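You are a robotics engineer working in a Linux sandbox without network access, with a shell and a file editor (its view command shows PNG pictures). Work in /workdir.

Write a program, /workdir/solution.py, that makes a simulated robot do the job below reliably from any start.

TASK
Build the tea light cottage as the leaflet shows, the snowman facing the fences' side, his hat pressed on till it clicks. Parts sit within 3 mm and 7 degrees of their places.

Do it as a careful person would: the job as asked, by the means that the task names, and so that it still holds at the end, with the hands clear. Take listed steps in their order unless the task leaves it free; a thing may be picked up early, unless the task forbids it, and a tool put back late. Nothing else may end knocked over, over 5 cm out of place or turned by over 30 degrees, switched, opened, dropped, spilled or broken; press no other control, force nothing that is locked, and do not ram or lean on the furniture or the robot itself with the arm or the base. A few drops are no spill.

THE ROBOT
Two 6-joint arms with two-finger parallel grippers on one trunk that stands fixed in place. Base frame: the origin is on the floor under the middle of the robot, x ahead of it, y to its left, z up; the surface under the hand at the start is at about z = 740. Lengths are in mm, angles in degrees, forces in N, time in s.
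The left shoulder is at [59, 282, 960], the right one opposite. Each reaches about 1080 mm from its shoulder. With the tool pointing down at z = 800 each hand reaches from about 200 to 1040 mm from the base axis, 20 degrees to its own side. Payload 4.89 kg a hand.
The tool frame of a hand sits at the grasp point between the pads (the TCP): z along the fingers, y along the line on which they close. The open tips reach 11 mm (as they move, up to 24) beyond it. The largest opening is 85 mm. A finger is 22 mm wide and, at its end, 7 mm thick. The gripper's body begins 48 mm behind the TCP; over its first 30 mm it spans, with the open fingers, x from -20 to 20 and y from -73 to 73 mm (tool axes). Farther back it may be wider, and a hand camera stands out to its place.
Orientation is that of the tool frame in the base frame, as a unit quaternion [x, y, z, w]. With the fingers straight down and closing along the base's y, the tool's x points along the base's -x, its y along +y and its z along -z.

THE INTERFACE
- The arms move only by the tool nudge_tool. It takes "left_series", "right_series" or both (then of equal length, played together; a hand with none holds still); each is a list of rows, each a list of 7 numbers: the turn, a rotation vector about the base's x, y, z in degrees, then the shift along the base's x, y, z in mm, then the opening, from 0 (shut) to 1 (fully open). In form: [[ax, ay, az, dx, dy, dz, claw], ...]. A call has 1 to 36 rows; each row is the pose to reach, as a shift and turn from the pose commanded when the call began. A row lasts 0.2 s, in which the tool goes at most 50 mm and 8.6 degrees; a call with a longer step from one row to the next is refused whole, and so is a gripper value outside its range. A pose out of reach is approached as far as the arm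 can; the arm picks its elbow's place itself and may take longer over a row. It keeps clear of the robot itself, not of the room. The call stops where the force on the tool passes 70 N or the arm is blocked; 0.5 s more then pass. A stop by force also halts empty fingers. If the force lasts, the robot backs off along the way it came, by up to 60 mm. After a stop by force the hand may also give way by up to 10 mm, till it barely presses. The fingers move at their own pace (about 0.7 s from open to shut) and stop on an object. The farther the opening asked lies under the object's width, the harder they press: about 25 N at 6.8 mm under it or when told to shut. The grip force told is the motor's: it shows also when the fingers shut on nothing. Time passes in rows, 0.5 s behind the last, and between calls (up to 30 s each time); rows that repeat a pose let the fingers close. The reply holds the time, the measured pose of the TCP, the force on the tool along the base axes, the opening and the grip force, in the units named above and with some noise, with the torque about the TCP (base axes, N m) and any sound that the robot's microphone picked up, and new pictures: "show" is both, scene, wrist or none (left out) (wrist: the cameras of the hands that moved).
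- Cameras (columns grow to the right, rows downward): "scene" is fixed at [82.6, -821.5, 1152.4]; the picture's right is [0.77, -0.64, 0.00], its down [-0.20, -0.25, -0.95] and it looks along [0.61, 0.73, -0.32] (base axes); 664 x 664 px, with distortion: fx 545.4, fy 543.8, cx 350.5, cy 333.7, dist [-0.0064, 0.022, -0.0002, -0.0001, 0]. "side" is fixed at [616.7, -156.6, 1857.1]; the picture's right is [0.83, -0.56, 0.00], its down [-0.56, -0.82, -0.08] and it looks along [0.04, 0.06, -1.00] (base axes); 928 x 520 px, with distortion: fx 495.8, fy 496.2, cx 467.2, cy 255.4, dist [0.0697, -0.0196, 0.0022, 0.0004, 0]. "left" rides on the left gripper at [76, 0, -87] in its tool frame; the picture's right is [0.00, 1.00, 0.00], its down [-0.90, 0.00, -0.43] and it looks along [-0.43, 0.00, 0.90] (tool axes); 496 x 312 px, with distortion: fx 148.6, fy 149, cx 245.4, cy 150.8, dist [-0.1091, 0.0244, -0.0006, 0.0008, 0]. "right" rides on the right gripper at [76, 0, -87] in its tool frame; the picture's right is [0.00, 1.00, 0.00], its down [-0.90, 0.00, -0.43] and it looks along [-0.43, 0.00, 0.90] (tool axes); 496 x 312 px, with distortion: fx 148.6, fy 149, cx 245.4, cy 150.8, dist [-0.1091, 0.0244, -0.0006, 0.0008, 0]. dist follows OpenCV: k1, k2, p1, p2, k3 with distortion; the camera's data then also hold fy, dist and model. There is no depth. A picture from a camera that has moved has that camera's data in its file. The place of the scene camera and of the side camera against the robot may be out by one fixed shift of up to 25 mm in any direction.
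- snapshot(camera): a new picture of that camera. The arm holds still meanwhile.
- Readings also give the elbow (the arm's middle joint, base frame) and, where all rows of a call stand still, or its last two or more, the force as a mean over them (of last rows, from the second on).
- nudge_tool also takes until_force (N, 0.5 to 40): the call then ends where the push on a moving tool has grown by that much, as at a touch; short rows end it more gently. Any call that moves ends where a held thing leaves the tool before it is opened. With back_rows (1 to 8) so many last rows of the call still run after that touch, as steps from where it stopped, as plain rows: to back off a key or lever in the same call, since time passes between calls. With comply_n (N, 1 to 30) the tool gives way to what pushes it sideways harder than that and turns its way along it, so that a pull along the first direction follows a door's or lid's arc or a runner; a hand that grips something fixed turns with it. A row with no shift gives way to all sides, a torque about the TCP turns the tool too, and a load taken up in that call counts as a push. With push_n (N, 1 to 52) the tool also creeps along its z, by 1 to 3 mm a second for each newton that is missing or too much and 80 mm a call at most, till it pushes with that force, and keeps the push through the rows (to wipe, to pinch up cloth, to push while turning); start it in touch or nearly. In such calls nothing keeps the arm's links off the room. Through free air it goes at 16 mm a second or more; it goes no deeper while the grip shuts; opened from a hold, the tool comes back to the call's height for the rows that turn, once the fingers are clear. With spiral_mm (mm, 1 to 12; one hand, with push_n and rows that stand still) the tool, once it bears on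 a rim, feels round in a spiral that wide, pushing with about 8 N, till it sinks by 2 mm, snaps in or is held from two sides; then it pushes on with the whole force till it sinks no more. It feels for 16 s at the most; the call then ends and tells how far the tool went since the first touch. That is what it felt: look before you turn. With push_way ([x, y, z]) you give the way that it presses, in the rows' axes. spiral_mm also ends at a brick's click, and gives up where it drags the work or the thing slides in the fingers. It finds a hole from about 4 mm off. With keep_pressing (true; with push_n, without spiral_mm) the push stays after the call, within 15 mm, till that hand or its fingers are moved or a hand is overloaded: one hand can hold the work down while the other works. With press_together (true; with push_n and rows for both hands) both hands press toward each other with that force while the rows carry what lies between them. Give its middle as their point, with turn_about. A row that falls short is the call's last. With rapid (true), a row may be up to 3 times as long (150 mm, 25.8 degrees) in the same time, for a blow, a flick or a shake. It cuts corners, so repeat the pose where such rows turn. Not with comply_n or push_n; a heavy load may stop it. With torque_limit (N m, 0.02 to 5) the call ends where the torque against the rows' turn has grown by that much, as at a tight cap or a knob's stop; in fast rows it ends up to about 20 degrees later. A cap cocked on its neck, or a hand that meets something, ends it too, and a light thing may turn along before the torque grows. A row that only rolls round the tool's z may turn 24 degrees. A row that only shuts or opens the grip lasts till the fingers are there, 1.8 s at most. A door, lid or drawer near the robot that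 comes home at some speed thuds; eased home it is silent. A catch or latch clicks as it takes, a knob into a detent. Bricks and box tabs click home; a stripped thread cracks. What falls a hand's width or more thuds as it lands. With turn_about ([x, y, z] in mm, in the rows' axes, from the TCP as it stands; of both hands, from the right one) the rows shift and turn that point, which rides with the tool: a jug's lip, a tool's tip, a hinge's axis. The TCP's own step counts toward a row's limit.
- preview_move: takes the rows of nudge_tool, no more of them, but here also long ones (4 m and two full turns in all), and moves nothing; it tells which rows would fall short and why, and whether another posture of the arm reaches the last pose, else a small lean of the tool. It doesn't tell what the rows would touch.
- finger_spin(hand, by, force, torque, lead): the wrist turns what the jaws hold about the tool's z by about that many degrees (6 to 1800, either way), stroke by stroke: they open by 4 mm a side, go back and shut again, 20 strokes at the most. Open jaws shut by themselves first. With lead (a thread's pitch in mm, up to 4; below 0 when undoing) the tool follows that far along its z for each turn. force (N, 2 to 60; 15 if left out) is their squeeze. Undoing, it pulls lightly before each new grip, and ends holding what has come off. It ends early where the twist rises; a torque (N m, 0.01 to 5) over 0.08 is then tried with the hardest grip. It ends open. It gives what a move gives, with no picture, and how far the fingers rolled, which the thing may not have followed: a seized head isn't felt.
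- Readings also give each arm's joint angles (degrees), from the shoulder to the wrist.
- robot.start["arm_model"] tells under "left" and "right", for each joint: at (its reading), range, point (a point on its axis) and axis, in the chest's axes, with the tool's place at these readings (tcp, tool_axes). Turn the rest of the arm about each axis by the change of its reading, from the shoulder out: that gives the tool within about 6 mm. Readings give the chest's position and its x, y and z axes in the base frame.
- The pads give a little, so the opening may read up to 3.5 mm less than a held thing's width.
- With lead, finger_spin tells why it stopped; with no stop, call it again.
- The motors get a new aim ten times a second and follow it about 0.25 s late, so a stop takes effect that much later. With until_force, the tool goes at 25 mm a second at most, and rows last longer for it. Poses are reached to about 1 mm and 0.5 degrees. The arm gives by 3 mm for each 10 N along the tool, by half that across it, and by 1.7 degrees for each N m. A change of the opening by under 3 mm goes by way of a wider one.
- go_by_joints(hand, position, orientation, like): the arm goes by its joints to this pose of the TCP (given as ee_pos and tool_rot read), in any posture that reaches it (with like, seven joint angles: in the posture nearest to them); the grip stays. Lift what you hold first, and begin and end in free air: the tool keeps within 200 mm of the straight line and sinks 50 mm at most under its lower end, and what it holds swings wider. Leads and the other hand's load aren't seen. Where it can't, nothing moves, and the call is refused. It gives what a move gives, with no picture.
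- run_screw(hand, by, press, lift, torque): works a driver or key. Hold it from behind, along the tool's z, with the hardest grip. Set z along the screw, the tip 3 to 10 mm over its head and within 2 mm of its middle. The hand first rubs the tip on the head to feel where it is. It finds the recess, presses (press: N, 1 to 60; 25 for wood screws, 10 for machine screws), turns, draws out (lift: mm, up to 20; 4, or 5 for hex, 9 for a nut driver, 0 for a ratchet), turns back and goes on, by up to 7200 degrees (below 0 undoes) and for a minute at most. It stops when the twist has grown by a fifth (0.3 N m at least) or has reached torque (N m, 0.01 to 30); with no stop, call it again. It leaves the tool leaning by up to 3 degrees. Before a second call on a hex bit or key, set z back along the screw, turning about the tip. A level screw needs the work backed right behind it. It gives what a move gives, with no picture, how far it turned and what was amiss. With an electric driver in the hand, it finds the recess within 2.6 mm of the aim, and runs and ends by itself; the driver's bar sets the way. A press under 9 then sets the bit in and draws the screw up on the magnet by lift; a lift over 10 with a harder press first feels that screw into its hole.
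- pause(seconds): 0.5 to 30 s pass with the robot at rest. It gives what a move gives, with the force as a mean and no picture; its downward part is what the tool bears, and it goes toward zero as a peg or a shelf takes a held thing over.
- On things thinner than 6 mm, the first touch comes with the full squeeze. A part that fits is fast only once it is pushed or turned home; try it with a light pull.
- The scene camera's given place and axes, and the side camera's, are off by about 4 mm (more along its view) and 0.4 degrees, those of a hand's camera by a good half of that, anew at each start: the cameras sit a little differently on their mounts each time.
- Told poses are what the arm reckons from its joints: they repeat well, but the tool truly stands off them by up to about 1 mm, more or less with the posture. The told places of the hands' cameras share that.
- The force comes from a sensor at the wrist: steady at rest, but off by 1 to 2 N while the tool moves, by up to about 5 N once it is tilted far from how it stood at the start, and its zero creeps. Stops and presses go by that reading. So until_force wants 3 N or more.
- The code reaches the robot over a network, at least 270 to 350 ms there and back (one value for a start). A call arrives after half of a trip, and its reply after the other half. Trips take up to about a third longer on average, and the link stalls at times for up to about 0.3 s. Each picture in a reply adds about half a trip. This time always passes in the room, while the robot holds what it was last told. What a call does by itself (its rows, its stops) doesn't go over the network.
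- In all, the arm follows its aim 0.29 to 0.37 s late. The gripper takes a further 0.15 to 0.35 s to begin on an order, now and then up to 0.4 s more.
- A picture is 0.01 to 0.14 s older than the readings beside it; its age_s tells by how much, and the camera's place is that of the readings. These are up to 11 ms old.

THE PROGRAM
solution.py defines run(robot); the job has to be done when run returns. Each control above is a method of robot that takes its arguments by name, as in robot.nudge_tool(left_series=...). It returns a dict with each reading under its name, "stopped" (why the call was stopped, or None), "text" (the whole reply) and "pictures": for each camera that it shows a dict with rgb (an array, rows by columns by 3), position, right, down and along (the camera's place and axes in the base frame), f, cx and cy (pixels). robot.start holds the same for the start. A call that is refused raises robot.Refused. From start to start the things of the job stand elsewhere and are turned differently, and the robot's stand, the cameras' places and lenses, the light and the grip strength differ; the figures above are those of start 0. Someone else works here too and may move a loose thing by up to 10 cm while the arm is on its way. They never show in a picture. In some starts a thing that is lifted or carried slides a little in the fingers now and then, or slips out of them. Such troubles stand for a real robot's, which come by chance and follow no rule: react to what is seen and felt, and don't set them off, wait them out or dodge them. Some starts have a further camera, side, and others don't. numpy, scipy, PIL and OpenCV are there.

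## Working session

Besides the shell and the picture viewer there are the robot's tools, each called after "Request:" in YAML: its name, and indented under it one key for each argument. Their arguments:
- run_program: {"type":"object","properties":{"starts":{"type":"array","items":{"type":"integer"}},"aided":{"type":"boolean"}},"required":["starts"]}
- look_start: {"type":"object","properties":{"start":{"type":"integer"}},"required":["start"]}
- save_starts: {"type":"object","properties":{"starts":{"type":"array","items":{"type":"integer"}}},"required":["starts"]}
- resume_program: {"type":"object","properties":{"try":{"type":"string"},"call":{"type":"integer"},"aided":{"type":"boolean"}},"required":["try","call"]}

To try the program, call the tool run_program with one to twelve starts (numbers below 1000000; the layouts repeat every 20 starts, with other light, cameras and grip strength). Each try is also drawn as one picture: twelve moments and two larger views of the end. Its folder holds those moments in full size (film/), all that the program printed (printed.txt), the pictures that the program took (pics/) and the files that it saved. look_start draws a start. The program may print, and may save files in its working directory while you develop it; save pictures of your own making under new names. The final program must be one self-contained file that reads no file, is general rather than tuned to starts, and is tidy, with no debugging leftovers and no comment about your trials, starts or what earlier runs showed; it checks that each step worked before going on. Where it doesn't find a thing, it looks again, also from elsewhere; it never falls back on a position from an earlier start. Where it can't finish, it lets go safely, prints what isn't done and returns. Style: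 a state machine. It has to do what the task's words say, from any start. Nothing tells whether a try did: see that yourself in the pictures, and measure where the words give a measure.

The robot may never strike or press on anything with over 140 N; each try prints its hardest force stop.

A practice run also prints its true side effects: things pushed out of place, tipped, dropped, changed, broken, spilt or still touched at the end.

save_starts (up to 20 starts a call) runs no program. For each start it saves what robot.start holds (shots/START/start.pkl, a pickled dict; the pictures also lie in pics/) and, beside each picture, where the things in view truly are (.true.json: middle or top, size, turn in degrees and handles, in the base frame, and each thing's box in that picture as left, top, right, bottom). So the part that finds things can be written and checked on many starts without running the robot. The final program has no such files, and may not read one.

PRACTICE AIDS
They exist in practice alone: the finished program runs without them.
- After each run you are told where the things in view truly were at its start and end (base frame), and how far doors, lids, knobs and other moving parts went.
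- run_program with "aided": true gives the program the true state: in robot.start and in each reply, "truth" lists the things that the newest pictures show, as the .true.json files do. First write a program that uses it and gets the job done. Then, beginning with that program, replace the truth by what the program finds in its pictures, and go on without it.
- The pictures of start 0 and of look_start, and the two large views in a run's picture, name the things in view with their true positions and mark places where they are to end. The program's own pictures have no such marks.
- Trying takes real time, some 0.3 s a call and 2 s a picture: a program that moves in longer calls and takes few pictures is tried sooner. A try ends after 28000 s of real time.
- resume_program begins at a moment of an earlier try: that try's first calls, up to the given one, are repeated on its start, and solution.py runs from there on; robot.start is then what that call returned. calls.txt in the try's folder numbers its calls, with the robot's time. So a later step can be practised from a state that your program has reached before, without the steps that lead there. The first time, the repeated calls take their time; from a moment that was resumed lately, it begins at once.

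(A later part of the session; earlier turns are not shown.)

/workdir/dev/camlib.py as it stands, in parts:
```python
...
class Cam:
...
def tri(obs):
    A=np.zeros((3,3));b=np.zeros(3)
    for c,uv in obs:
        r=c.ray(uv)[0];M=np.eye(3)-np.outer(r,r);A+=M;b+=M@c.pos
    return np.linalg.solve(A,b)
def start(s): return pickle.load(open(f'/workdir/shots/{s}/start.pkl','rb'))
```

View /workdir/pics/leaflet.png

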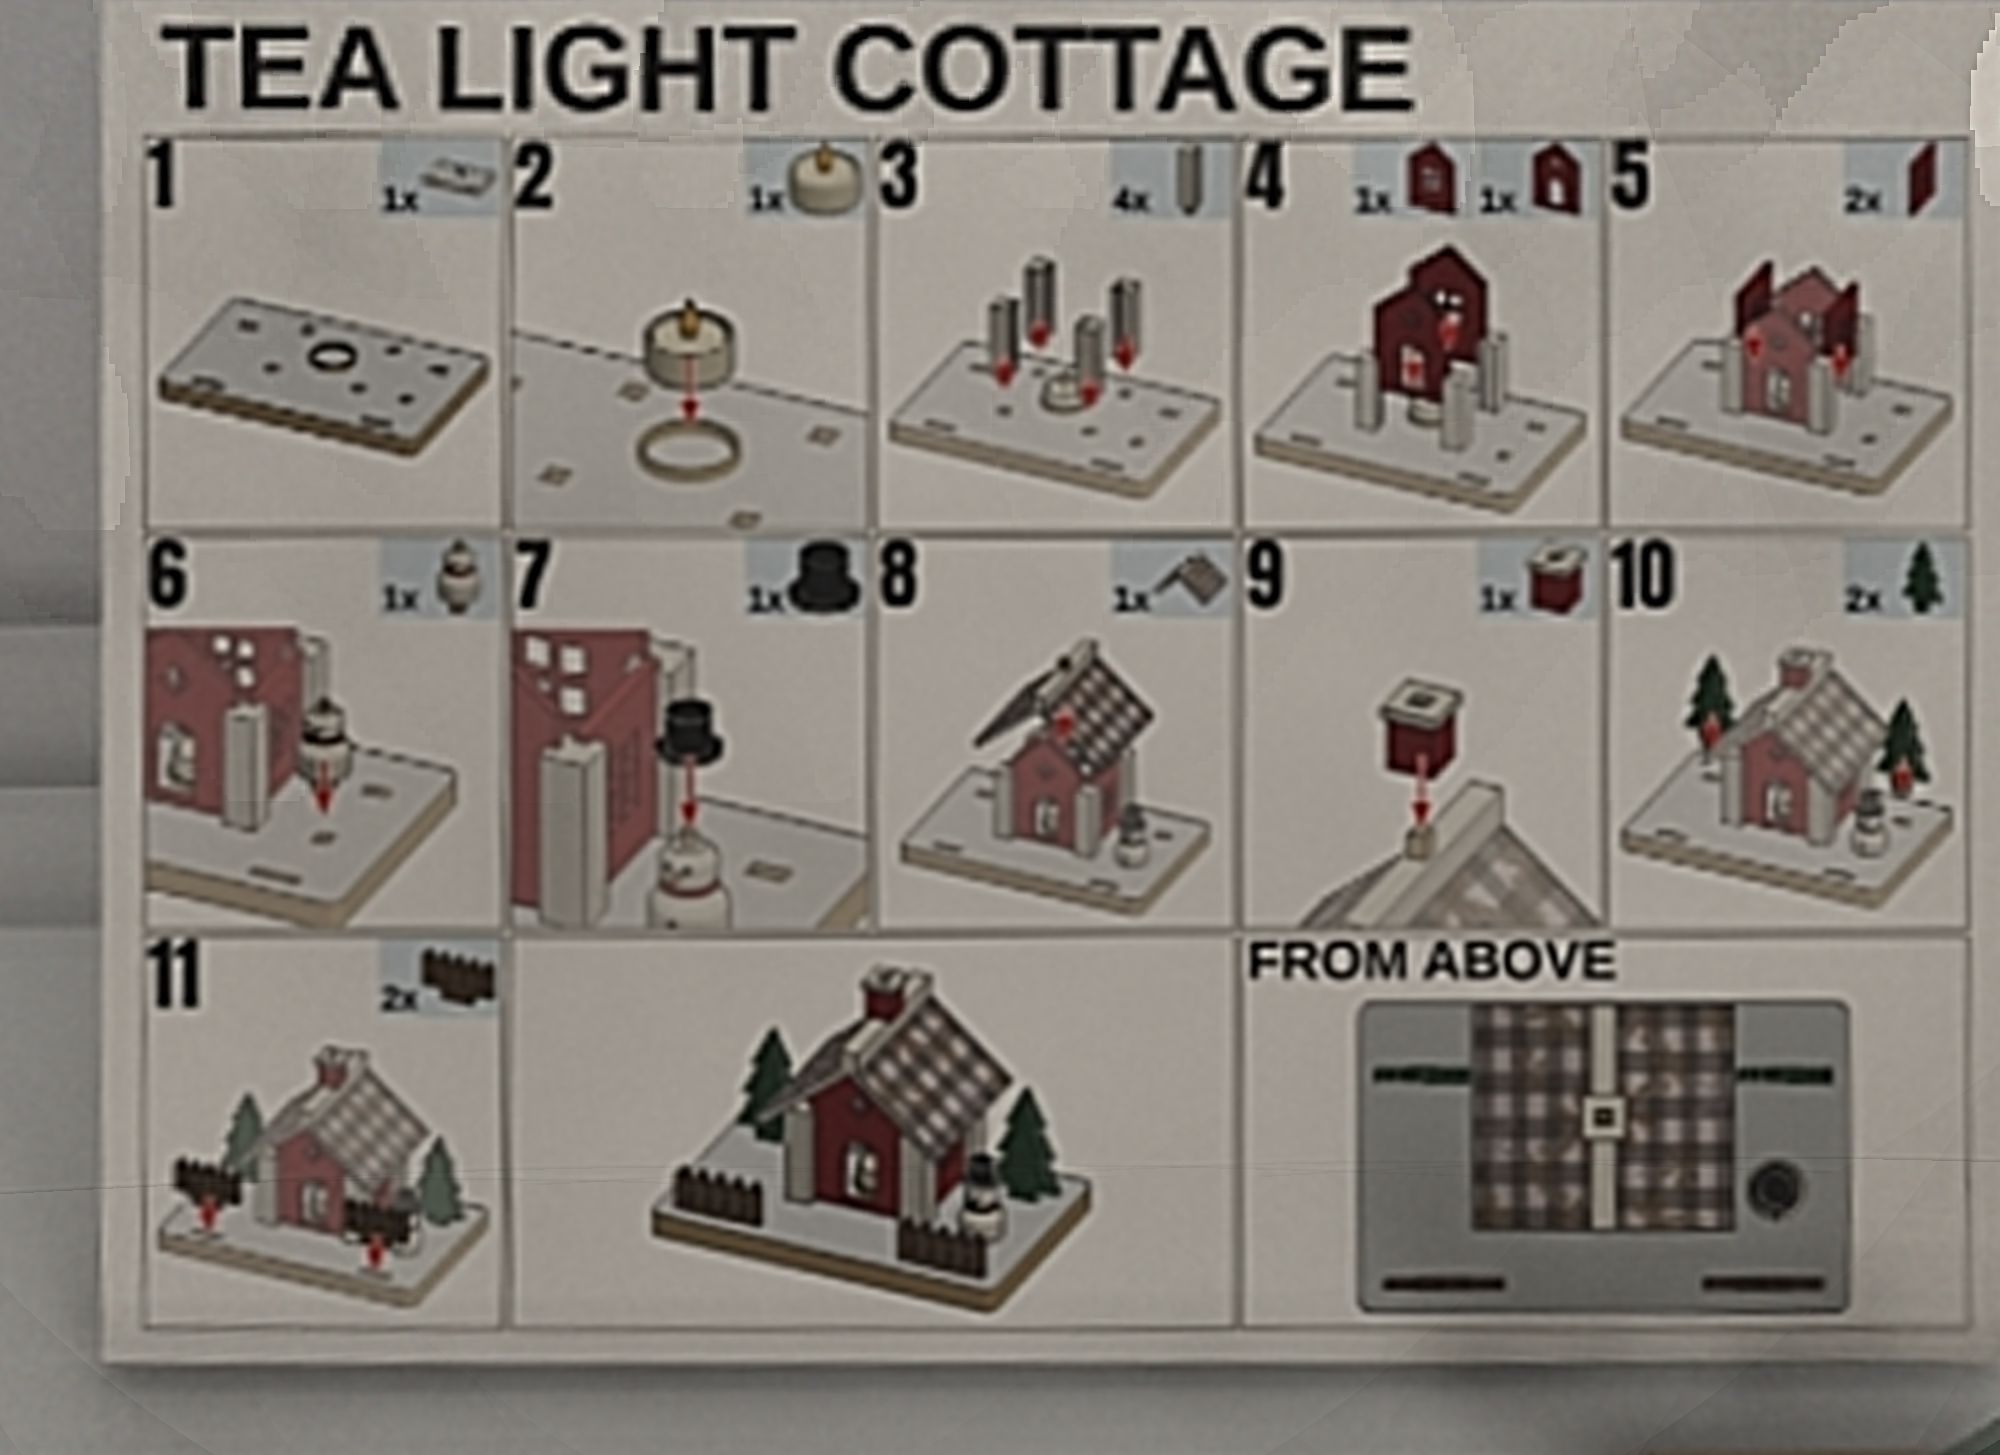

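```bash
cd /workdir/dev; python3 -c "
from camlib import *
d=start(0);a=Cam(d['pictures']['scene']);b=Cam(d['pictures']['side']);r=Cam(d['pictures']['right'])
print(tri([(a,(330,428)),(r,(241,77))]))
print(tri([(a,(346,387)),(b,(474,271))]))
print(tri([(a,(407,485)),(r,(171,82))]))
"
cat > base.py <<'E'
import numpy as np, pickle
from scipy.spatial.transform import Rotation as Rot
DOWN=Rot.from_quat([0,1,0,0])
def Rz(a): return Rot.from_euler('z',a,degrees=True)
def Ry(a): return Rot.from_euler('y',a,degrees=True)
def Rx(a): return Rot.from_euler('x',a,degrees=True)
LOG=[]
class Arm:
    def __init__(s, robot, side):
        s.r=robot; s.side=side; s.g=min(1.0,robot.start[side+'_width']/85); s.take(robot.start)
    def take(s,rep):
        s.rep=rep; s.p=np.array(rep[s.side+'_ee_pos'],float); s.R=Rot.from_quat(rep[s.side+'_tool_rot'])
        s.f=np.array(rep[s.side+'_contact_force']); s.w=rep[s.side+'_width']
    def go(s,p=None,R=None,g=None,step=40,hold=1,tag='',**kw):
        p=s.p if p is None else np.array(p,float); R=R or s.R; g=s.g if g is None else g
        rv=(R*s.R.inv()).as_rotvec(degrees=True); d=p-s.p
        n=int(max(1,np.ceil(np.linalg.norm(d)/step),np.ceil(np.linalg.norm(rv)/8)))
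        rows=[[*(rv*k/n),*(d*k/n),g] for k in range(1,n+1)]
        rows+=[rows[-1]]*hold
        rep=s.r.nudge_tool(**{s.side+'_series':[[float(x) for x in r] for r in rows]},**kw)
        s.g=g; s.take(rep)
        extra=[l for l in rep['text'].split('\n') if not l.startswith(('left_','right_','chest','time','left joints','right joints'))]
        print(tag,'t',rep['time'],s.side,s.p,'err',np.round(s.p-p,1),np.round((s.R*R.inv()).as_rotvec(degrees=True),2),'F',s.f,'w',s.w,rep[s.side+'_gripper_force'],rep['stopped'],extra)
        LOG.append((tag,s.side,rep))
        return rep
    def snap(s,cam=None,tag=''):
        rep=s.r.snapshot(camera=cam or s.side); LOG.append((tag,s.side,rep)); return rep
def save(): pickle.dump(LOG,open('log.pkl','wb'))
E
cat > e1.py <<'E'
def run(robot):
    R=Arm(robot,'right'); L=Arm(robot,'left')
    L.go([500,450,1050])
    def view(A,c,yaw,tilt,dist,tag,g=1.0):
        # camera at dist from c, tool tilted so that the tool z leans by tilt
        Rt=Rz(yaw)*Ry(-tilt)*DOWN
        d=Rt.apply([-0.1,0,1.0]); d/=np.linalg.norm(d)
        p=np.array(c)-d*dist-Rt.apply([76,0,-87])
        A.go(p,Rt,g,tag='mv'); A.go(p,Rt,g,show='wrist',tag=tag)
    for yaw in (0,80,0,-80,):
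        view(R,[609,10,756],yaw,0,170,'plinth')
    R.go([550,-200,950],DOWN)
    for yaw in (0,80,0,-80):
        view(R,[527,-423,760],yaw,15,150,'chim')
    R.go([550,-300,950],DOWN)
    for yaw in (0,80,0,-80):
        view(R,[540,-250,780],yaw,15,160,'snow')
    R.go([600,-350,1000],DOWN)
    for yaw in (0,80,0,-80):
        view(R,[753,-458,830],yaw,0,160,'roof')
    R.go([600,-350,1000],DOWN)
    for yaw in (0,80,0,-80):
        view(L,[586,275,832],yaw,0,130,'posts')
    L.go([600,300,1000],DOWN)
    for yaw in (0,80,0,-80):
        view(L,[720,260,868],yaw,0,130,'walls')
    save()
E
cat base.py e1.py > ../solution.py
```

```text
[ 517.23450725 -267.34751134  770.75983469]
[ 655.95320105 -123.36689367  745.84112413]
[ 523.21411003 -417.12914529  752.30382752]
```

Request:
run_program:
  starts: [0]
  aided: true

```text
start 0: the program ran to its end; ended at 135 s after 54 calls; force stops 0; side effects: none; picture: runs/004_start0/film.png
truly, at the start (base frame, mm): cottage plinth middle [609.0, 10.0, 752.0], turned -9.0 degrees; battery tea light middle [761.0, -173.0, 757.0], turned -177.0 degrees; grooved corner post middle [595.0, 367.0, 789.0], turned -95.0 degrees; grooved corner post middle [589.0, 305.0, 789.0], turned -95.0 degrees; grooved corner post middle [583.0, 244.0, 789.0], turned -95.0 degrees; grooved corner post middle [578.0, 182.0, 789.0], turned -95.0 degrees; door gable middle [745.0, 199.0, 807.0], turned -95.0 degrees; window gable middle [756.0, 319.0, 807.0], turned -95.0 degrees; cottage side wall middle [670.0, 206.0, 785.0], turned -95.0 degrees; standing fir middle [826.0, -250.0, 796.0], turned -90.0 degrees; picket fence middle [706.0, -250.0, 768.0], turned -90.0 degrees; cottage side wall middle [682.0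, 326.0, 785.0], turned -95.0 degrees; standing fir middle [766.0, -250.0, 796.0], turned -90.0 degrees; picket fence middle [651.0, -250.0, 768.0], turned -90.0 degrees; gingham roof middle [753.0, -458.0, 791.0], turned -89.0 degrees; red chimney middle [527.0, -423.0, 754.0], turned 86.0 degrees
truly, at the end (base frame, mm): cottage plinth middle [609.0, 10.0, 752.0], turned -9.0 degrees; battery tea light middle [761.0, -173.0, 757.0], turned -177.0 degrees; grooved corner post middle [595.0, 367.0, 789.0], turned -95.0 degrees; grooved corner post middle [589.0, 305.0, 789.0], turned -95.0 degrees; grooved corner post middle [583.0, 244.0, 789.0], turned -95.0 degrees; grooved corner post middle [578.0, 182.0, 789.0], turned -95.0 degrees; door gable middle [745.0, 199.0, 807.0], turned -95.0 degrees; window gable middle [756.0, 319.0, 807.0], turned -95.0 degrees; cottage side wall middle [670.0, 206.0, 785.0], turned -95.0 degrees; standing fir middle [826.0, -250.0, 796.0], turned -90.0 degrees; picket fence middle [706.0, -250.0, 768.0], turned -90.0 degrees; cottage side wall middle [682.0, 326.0, 785.0], turned -95.0 degrees; standing fir middle [766.0, -250.0, 796.0], turned -90.0 degrees; picket fence middle [651.0, -250.0, 768.0], turned -90.0 degrees; gingham roof middle [753.0, -458.0, 791.0], turned -89.0 degrees; red chimney middle [527.0, -423.0, 754.0], turned 86.0 degrees
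5 -458.8  902.8] err [ 0.4 -0.8  0.6] [0.23 0.11 0.11] F [-0.6  0.6  0.7] w 85.2 0.1 None []
roof t 84.0 right [ 812.4 -457.7  902.2] err [-0.7  0.3 -0. ] [-0.34  0.    0.23] F [-1.1  0.1  0.3] w 85.2 0.0 None []
mv t 87.6 right [ 763.4 -517.4  902. ] err [-0.  -0.2 -0.2] [ 0.    0.   -0.18] F [ 0.7  0.1 -0.9] w 85.2 0.0 None []
roof t 89.1 right [ 763.5 -517.3  902. ] err [ 0.1 -0.1 -0.2] [ 0.   0.  -0.1] F [ 0.4  0.2 -0.1] w 85.2 0.0 None []
 t 92.7 right [ 599.5 -349.7 1000.4] err [-0.5  0.3  0.4] [ 0.11 -0.23  0.46] F [ 0.   0.  -0.4] w 85.2 0.1 None []
mv t 95.5 left [649.2 276.  874.4] err [0.1 1.  0. ] [0.   0.11 0.  ] F [-0.1  0.4  0.6] w 85.2 0.1 None []
posts t 97.0 left [649.2 274.4 874.4] err [ 0.1 -0.6  0. ] [0. 0. 0.] F [-0.6 -0.3 -0.6] w 85.2 0.0 None []
mv t 100.6 left [597.1 337.1 874.9] err [ 0.1 -0.   0.5] [0.26 0.22 0.18] F [-0.9 -1.1  0. ] w 85.2 0.0 None []
posts t 102.0 left [596.9 337.1 874.8] err [-0.1 -0.   0.4] [-0.18 -0.15  0.18] F [-0.7 -0.6 -0.1] w 85.2 0.0 None []
mv t 105.7 left [648.9 275.5 873.5] err [-0.2  0.5 -0.9] [-0.11 -0.23 -0.34] F [-0.3  0.3  0.8] w 85.2 0.0 None []
posts t 107.1 left [648.9 275.4 874.5] err [-0.2  0.4  0.1] [ 0.23  0.23 -0.34] F [-0.8  0.   0.1] w 85.2 0.0 None []
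mv t 110.5 left [597.5 212.4 874.6] err [ 0.5 -0.5  0.2] [-0.01  0.16  0.23] F [0.4 0.2 0.5] w 85.2 0.1 None []
posts t 112.0 left [596.9 213.1 874.4] err [-0.1  0.2  0. ] [-0.01  0.16  0.23] F [ 0.3 -0.6  0.4] w 85.2 0.0 None []
 t 115.4 left [600.1 299.7 999.8] err [ 0.1 -0.3 -0.2] [ 0.   -0.23 -0.23] F [ 0.   0.1 -0.4] w 85.2 0.1 None []
mv t 117.8 left [782.6 259.6 910.4] err [-0.5 -0.4  0. ] [0.23 0.23 0.11] F [-0.7 -0.8  0.4] w 85.2 0.0 None []
walls t 119.2 left [783.1 260.7 910.3] err [ 0.   0.7 -0.1] [-0.11 -0.11 -0.23] F [-0.4 -0.1  0.7] w 85.2 0.1 None []
mv t 122.9 left [731.6 322.1 910.3] err [ 0.6 -0.  -0.1] [-0.31  0.19  0.51] F [-0.5 -0.7  0.5] w 85.2 0.1 None []
walls t 124.3 left [730.5 321.7 910.5] err [-0.5 -0.4  0.1] [ 0.06 -0.25 -0.14] F [ 0.  -0.5  0.5] w 85.2 0.1 None []
mv t 127.8 left [783.5 260.2 910.5] err [0.4 0.2 0.1] [0.11 0.   0.  ] F [-0.4  0.2  0.5] w 85.2 0.0 None []
walls t 129.2 left [783.5 260.4 910.5] err [0.4 0.4 0.1] [0.11 0.   0.11] F [-0.4 -0.3  0.7] w 85.2 0.1 None []
mv t 132.8 left [730.2 197.6 910.5] err [-0.8 -0.3  0.1] [-0.16 -0.01 -0.43] F [ 0.1  0.  -0.2] w 85.2 0.1 None []
walls t 134.3 left [731.2 198.3 910.4] err [0.2 0.4 0. ] [-0.07 -0.09  0.14] F [-0.3 -0.5  0. ] w 85.2 0.1 None []
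```

```bash
cd /workdir/dev; cat > mont.py <<'E'
import sys,pickle,cv2,numpy as np
def montage(ims,cols,scale,out,crop=None):
    if crop: ims=[i[crop[1]:crop[3],crop[0]:crop[2]] for i in ims]
    ims=[cv2.resize(np.ascontiguousarray(i),None,fx=scale,fy=scale,interpolation=cv2.INTER_CUBIC) for i in ims]
    h=max(i.shape[0] for i in ims);w=max(i.shape[1] for i in ims);rows=-(-len(ims)//cols)
    W=np.zeros((h*rows,w*cols,3),np.uint8)
    for k,i in enumerate(ims): W[k//cols*h:k//cols*h+i.shape[0],k%cols*w:k%cols*w+i.shape[1]]=i
    cv2.imwrite(out,W[...,::-1])
def pics(run,tag):
    return [p for t,s,r in pickle.load(open(f'/workdir/runs/{run}/log.pkl','rb')) if t in tag for p in (r.get('pictures') or {}).values()]
E
python3 -c "
from mont import *
montage([p['rgb'] for p in pics('004_start0',['plinth'])],2,1.8,'../pics/a.png')
montage([p['rgb'] for p in pics('004_start0',['posts','walls'])],2,2.5,'../pics/b.png',(90,20,410,200))
montage([p['rgb'] for p in pics('004_start0',['chim','snow','roof'])],4,2.6,'../pics/c.png',(160,20,340,200))
L=pickle.load(open('../runs/004_start0/log.pkl','rb'));print(L[2][2].keys()); print(L[2][2]['truth'][:2])
"
```

```text
dict_keys(['stopped', 'text', 'time', 'left_ee_pos', 'left_tool_rot', 'left_contact_force', 'left_torque', 'left_width', 'left_gripper_force', 'left_joint angles', 'left_elbow', 'right_ee_pos', 'right_tool_rot', 'right_contact_force', 'right_torque', 'right_width', 'right_gripper_force', 'right_joint angles', 'right_elbow', "right joints allow a turn about the tool's z of", 'chest position', 'chest axes', 'truth', 'pictures'])
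[{'name': 'cottage plinth', 'centre': [609.0, 10.0, 752.0], 'size': [268.0, 170.0, 25.0], 'yaw': -9.0, 'tilt': 0, 'foot_top_z': [740.0, 765.0]}, {'name': 'battery tea light', 'centre': [761.0, -173.0, 757.0], 'size': [38.0, 38.0, 34.0], 'yaw': -177.0, 'tilt': 0, 'foot_top_z': [740.0, 774.0]}]
```

View /workdir/pics/a.png

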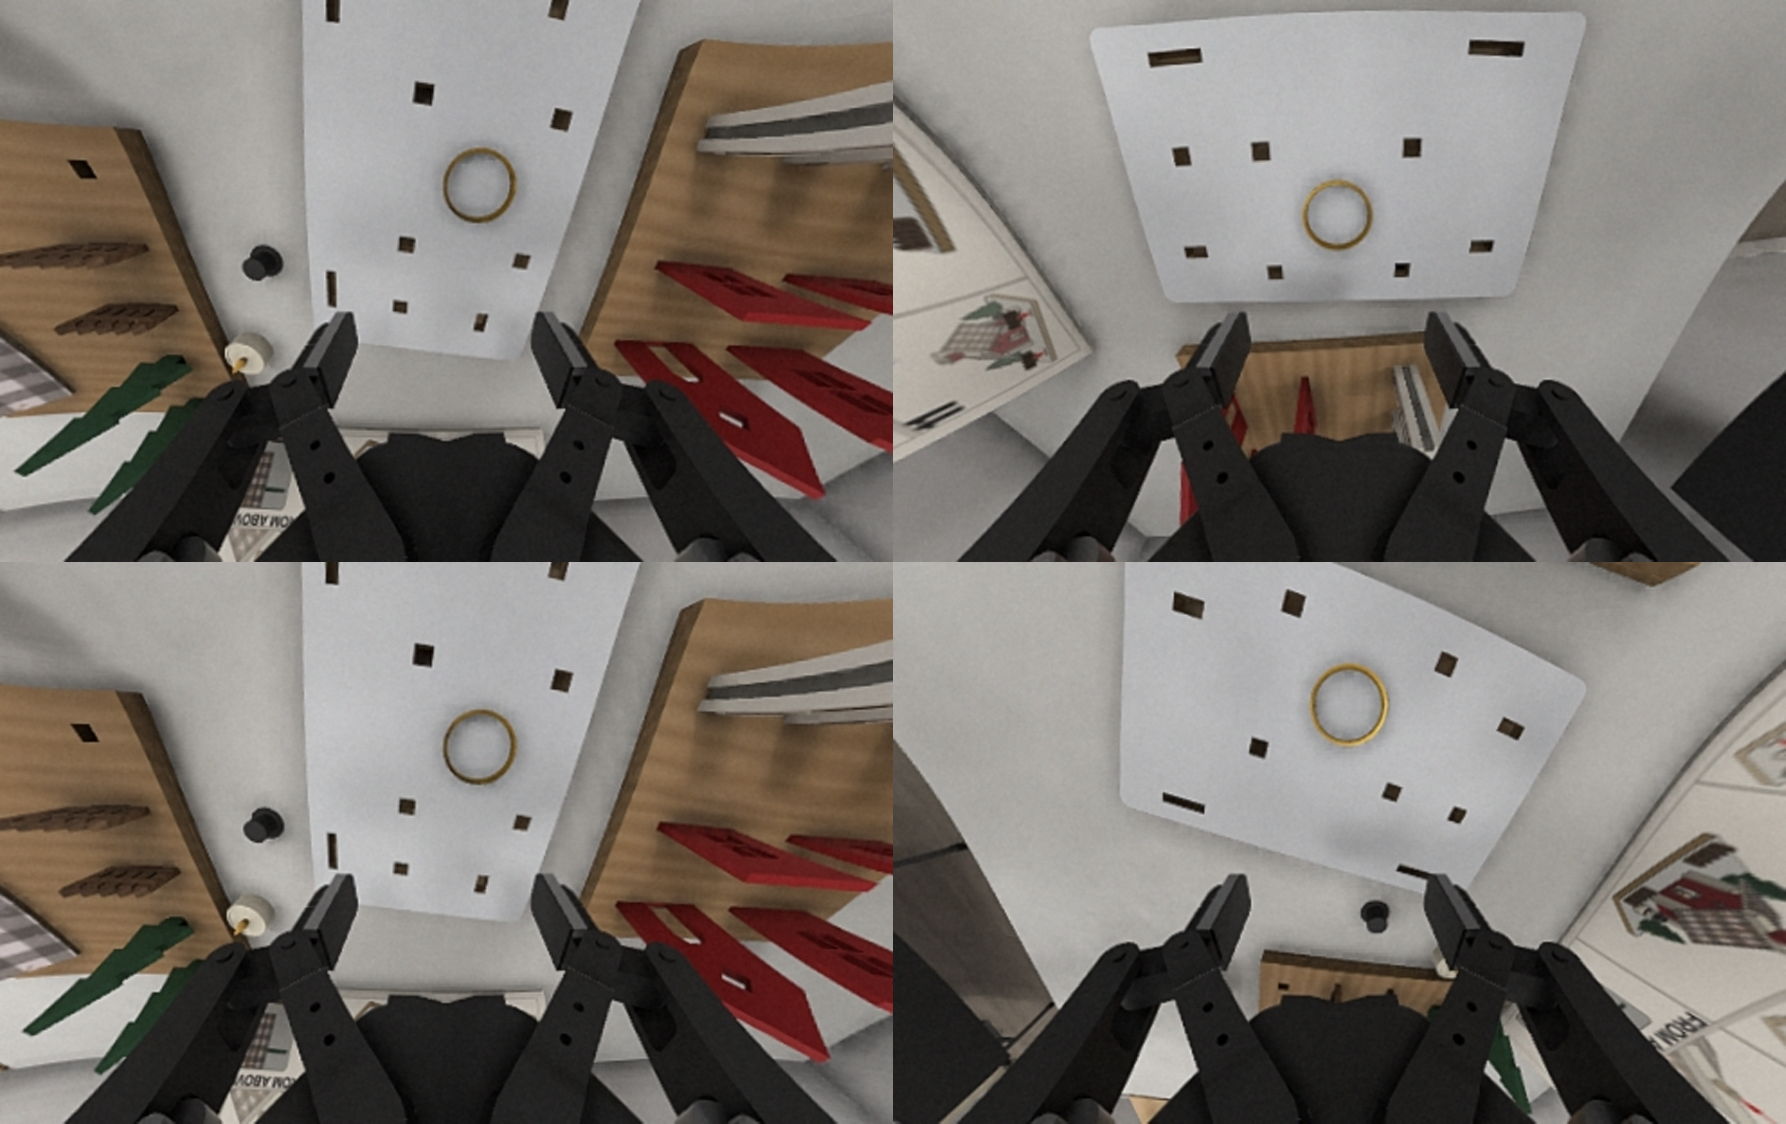

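View /workdir/pics/b.png

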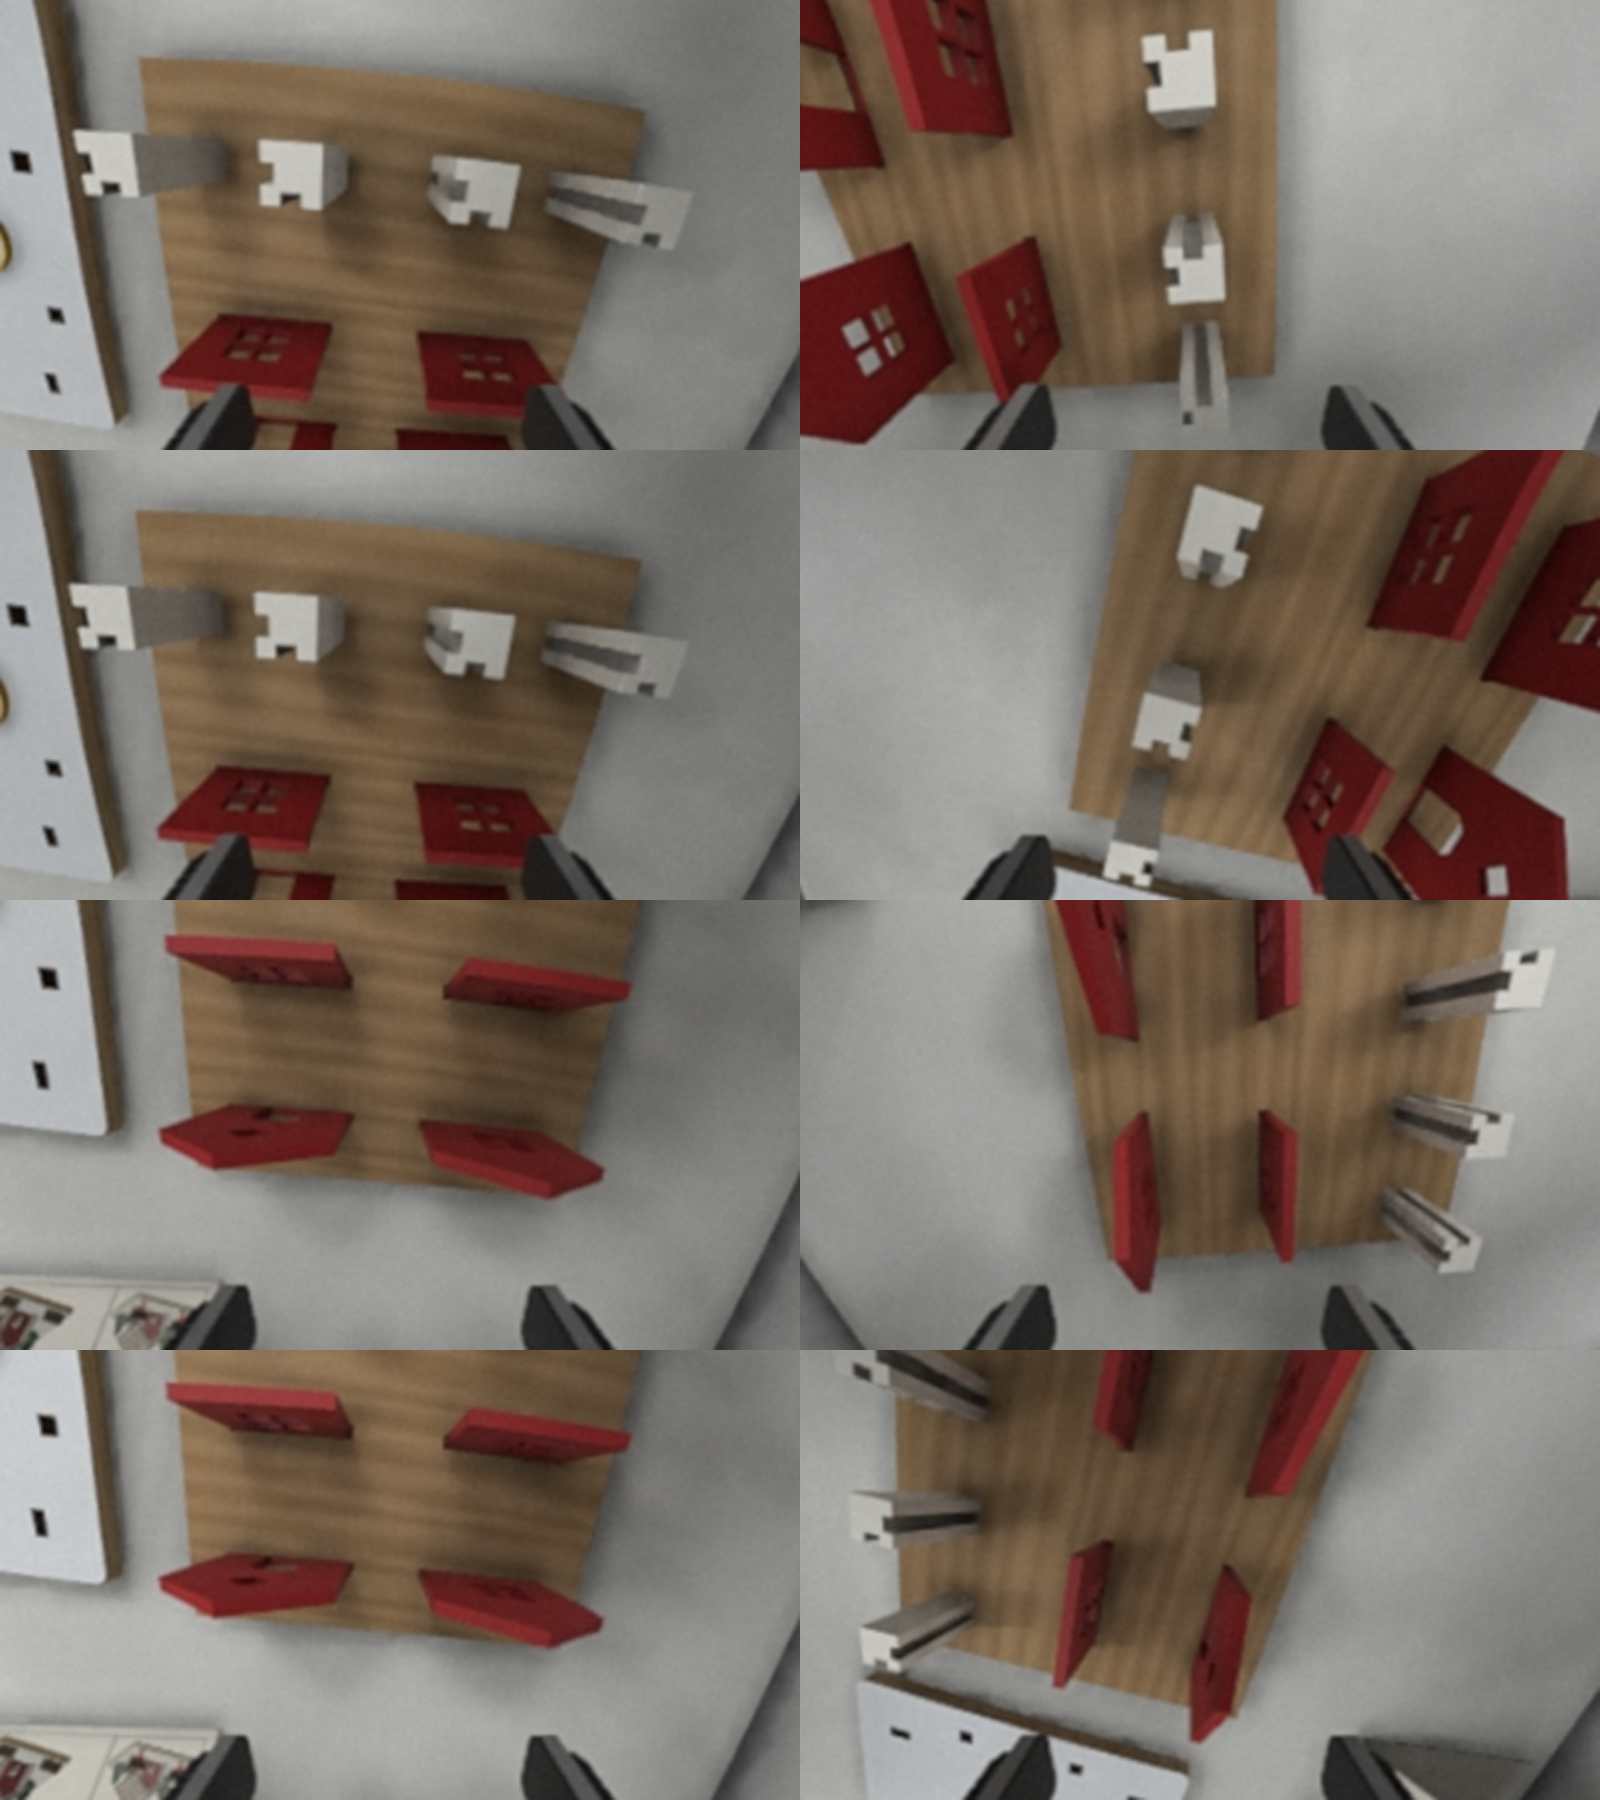

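View /workdir/pics/c.png

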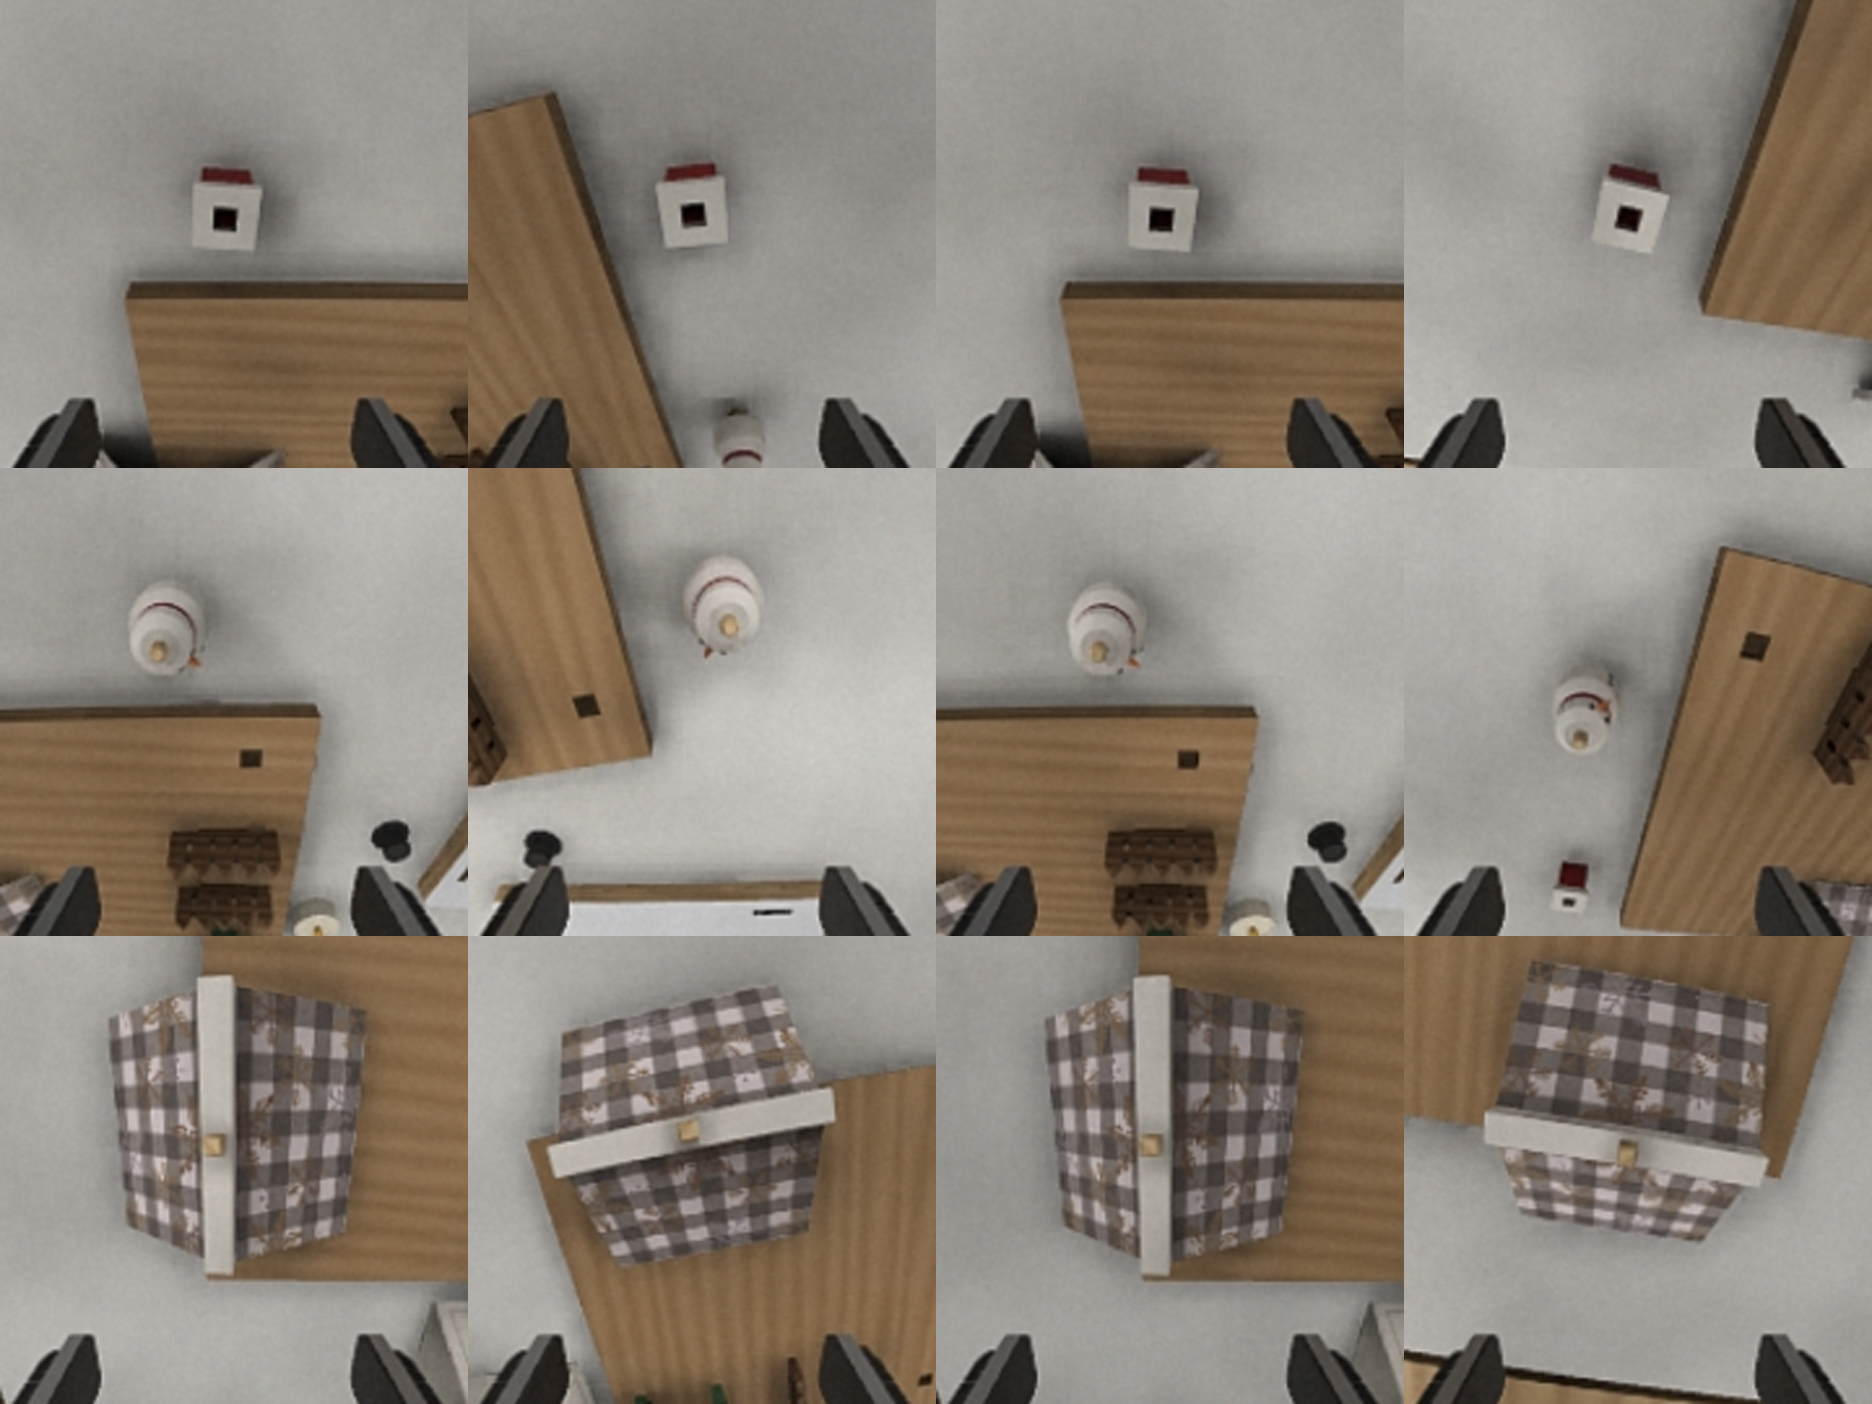

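```bash
cd /workdir/dev; python3 -c "
from camlib import *
for s in range(20):
    d=start(s);p=d['pictures']['scene'];print(s,p['position'],p['along'],p['f'])
from mont import *
ims=[start(s)['pictures']['right']['rgb'] for s in range(6)]
for i in ims:
    i[172,:]=(255,0,0); i[:,196]=(255,0,0); i[:,296]=(255,0,0)
montage(ims,2,4,'../pics/a.png',(150,160,350,260))
d=start(8);a=Cam(d['pictures']['scene']);b=Cam(d['pictures']['side']);r=Cam(d['pictures']['right'])
montage([a.rgb,b.rgb],2,1,'../pics/b.png')
"
```

```text
0 [  82.6 -821.5 1152.4] [ 0.6067  0.7279 -0.3195] 545.4
1 [ 440.3 -910.4 1120.4] [ 0.2266  0.9236 -0.3093] 807.2
2 [ 112.9 -870.4 1129.9] [ 0.5775  0.7726 -0.2636] 533.3
3 [  81.1 -627.5 1238.1] [ 0.6357  0.6672 -0.3884] 539.0
4 [ 101.1 -907.7 1200.7] [ 0.53    0.7748 -0.3447] 580.4
5 [-194.4 -983.5 1415.3] [ 0.6229  0.6632 -0.4149] 854.3
6 [  150.8 -1106.7  1387.5] [ 0.3887  0.8133 -0.433 ] 828.5
7 [ 254.3 -974.8 1101.7] [ 0.3313  0.9041 -0.2698] 787.1
8 [ -202.4 -1545.7  1274.9] [ 0.4917  0.8383 -0.2354] 923.6
9 [   34.4 -1209.   1406.3] [ 0.4187  0.8009 -0.428 ] 871.3
10 [ -31.3 -803.2 1126.8] [ 0.6545  0.6951 -0.2973] 549.2
11 [ 189.1 -890.5 1212.7] [ 0.4161  0.7999 -0.4325] 616.1
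12 [  48.4 -749.4 1192.5] [ 0.6159  0.7051 -0.3515] 560.5
13 [  72.4 -890.8 1130.3] [ 0.552   0.7707 -0.3182] 570.9
14 [ 128.8 -885.3 1285.9] [ 0.4905  0.7574 -0.4309] 569.5
15 [ 178.2 -939.9 1132.8] [ 0.4585  0.83   -0.3177] 595.7
16 [ -282.6 -1043.2  1257.6] [ 0.6937  0.6514 -0.3073] 897.5
17 [-240.9 -988.  1368. ] [ 0.6107  0.6906 -0.3875] 759.2
18 [ 150.9 -984.8 1069.8] [ 0.4912  0.8471 -0.2029] 554.2
19 [   42.5 -1143.1  1283.5] [ 0.506   0.8033 -0.3141] 811.7
```

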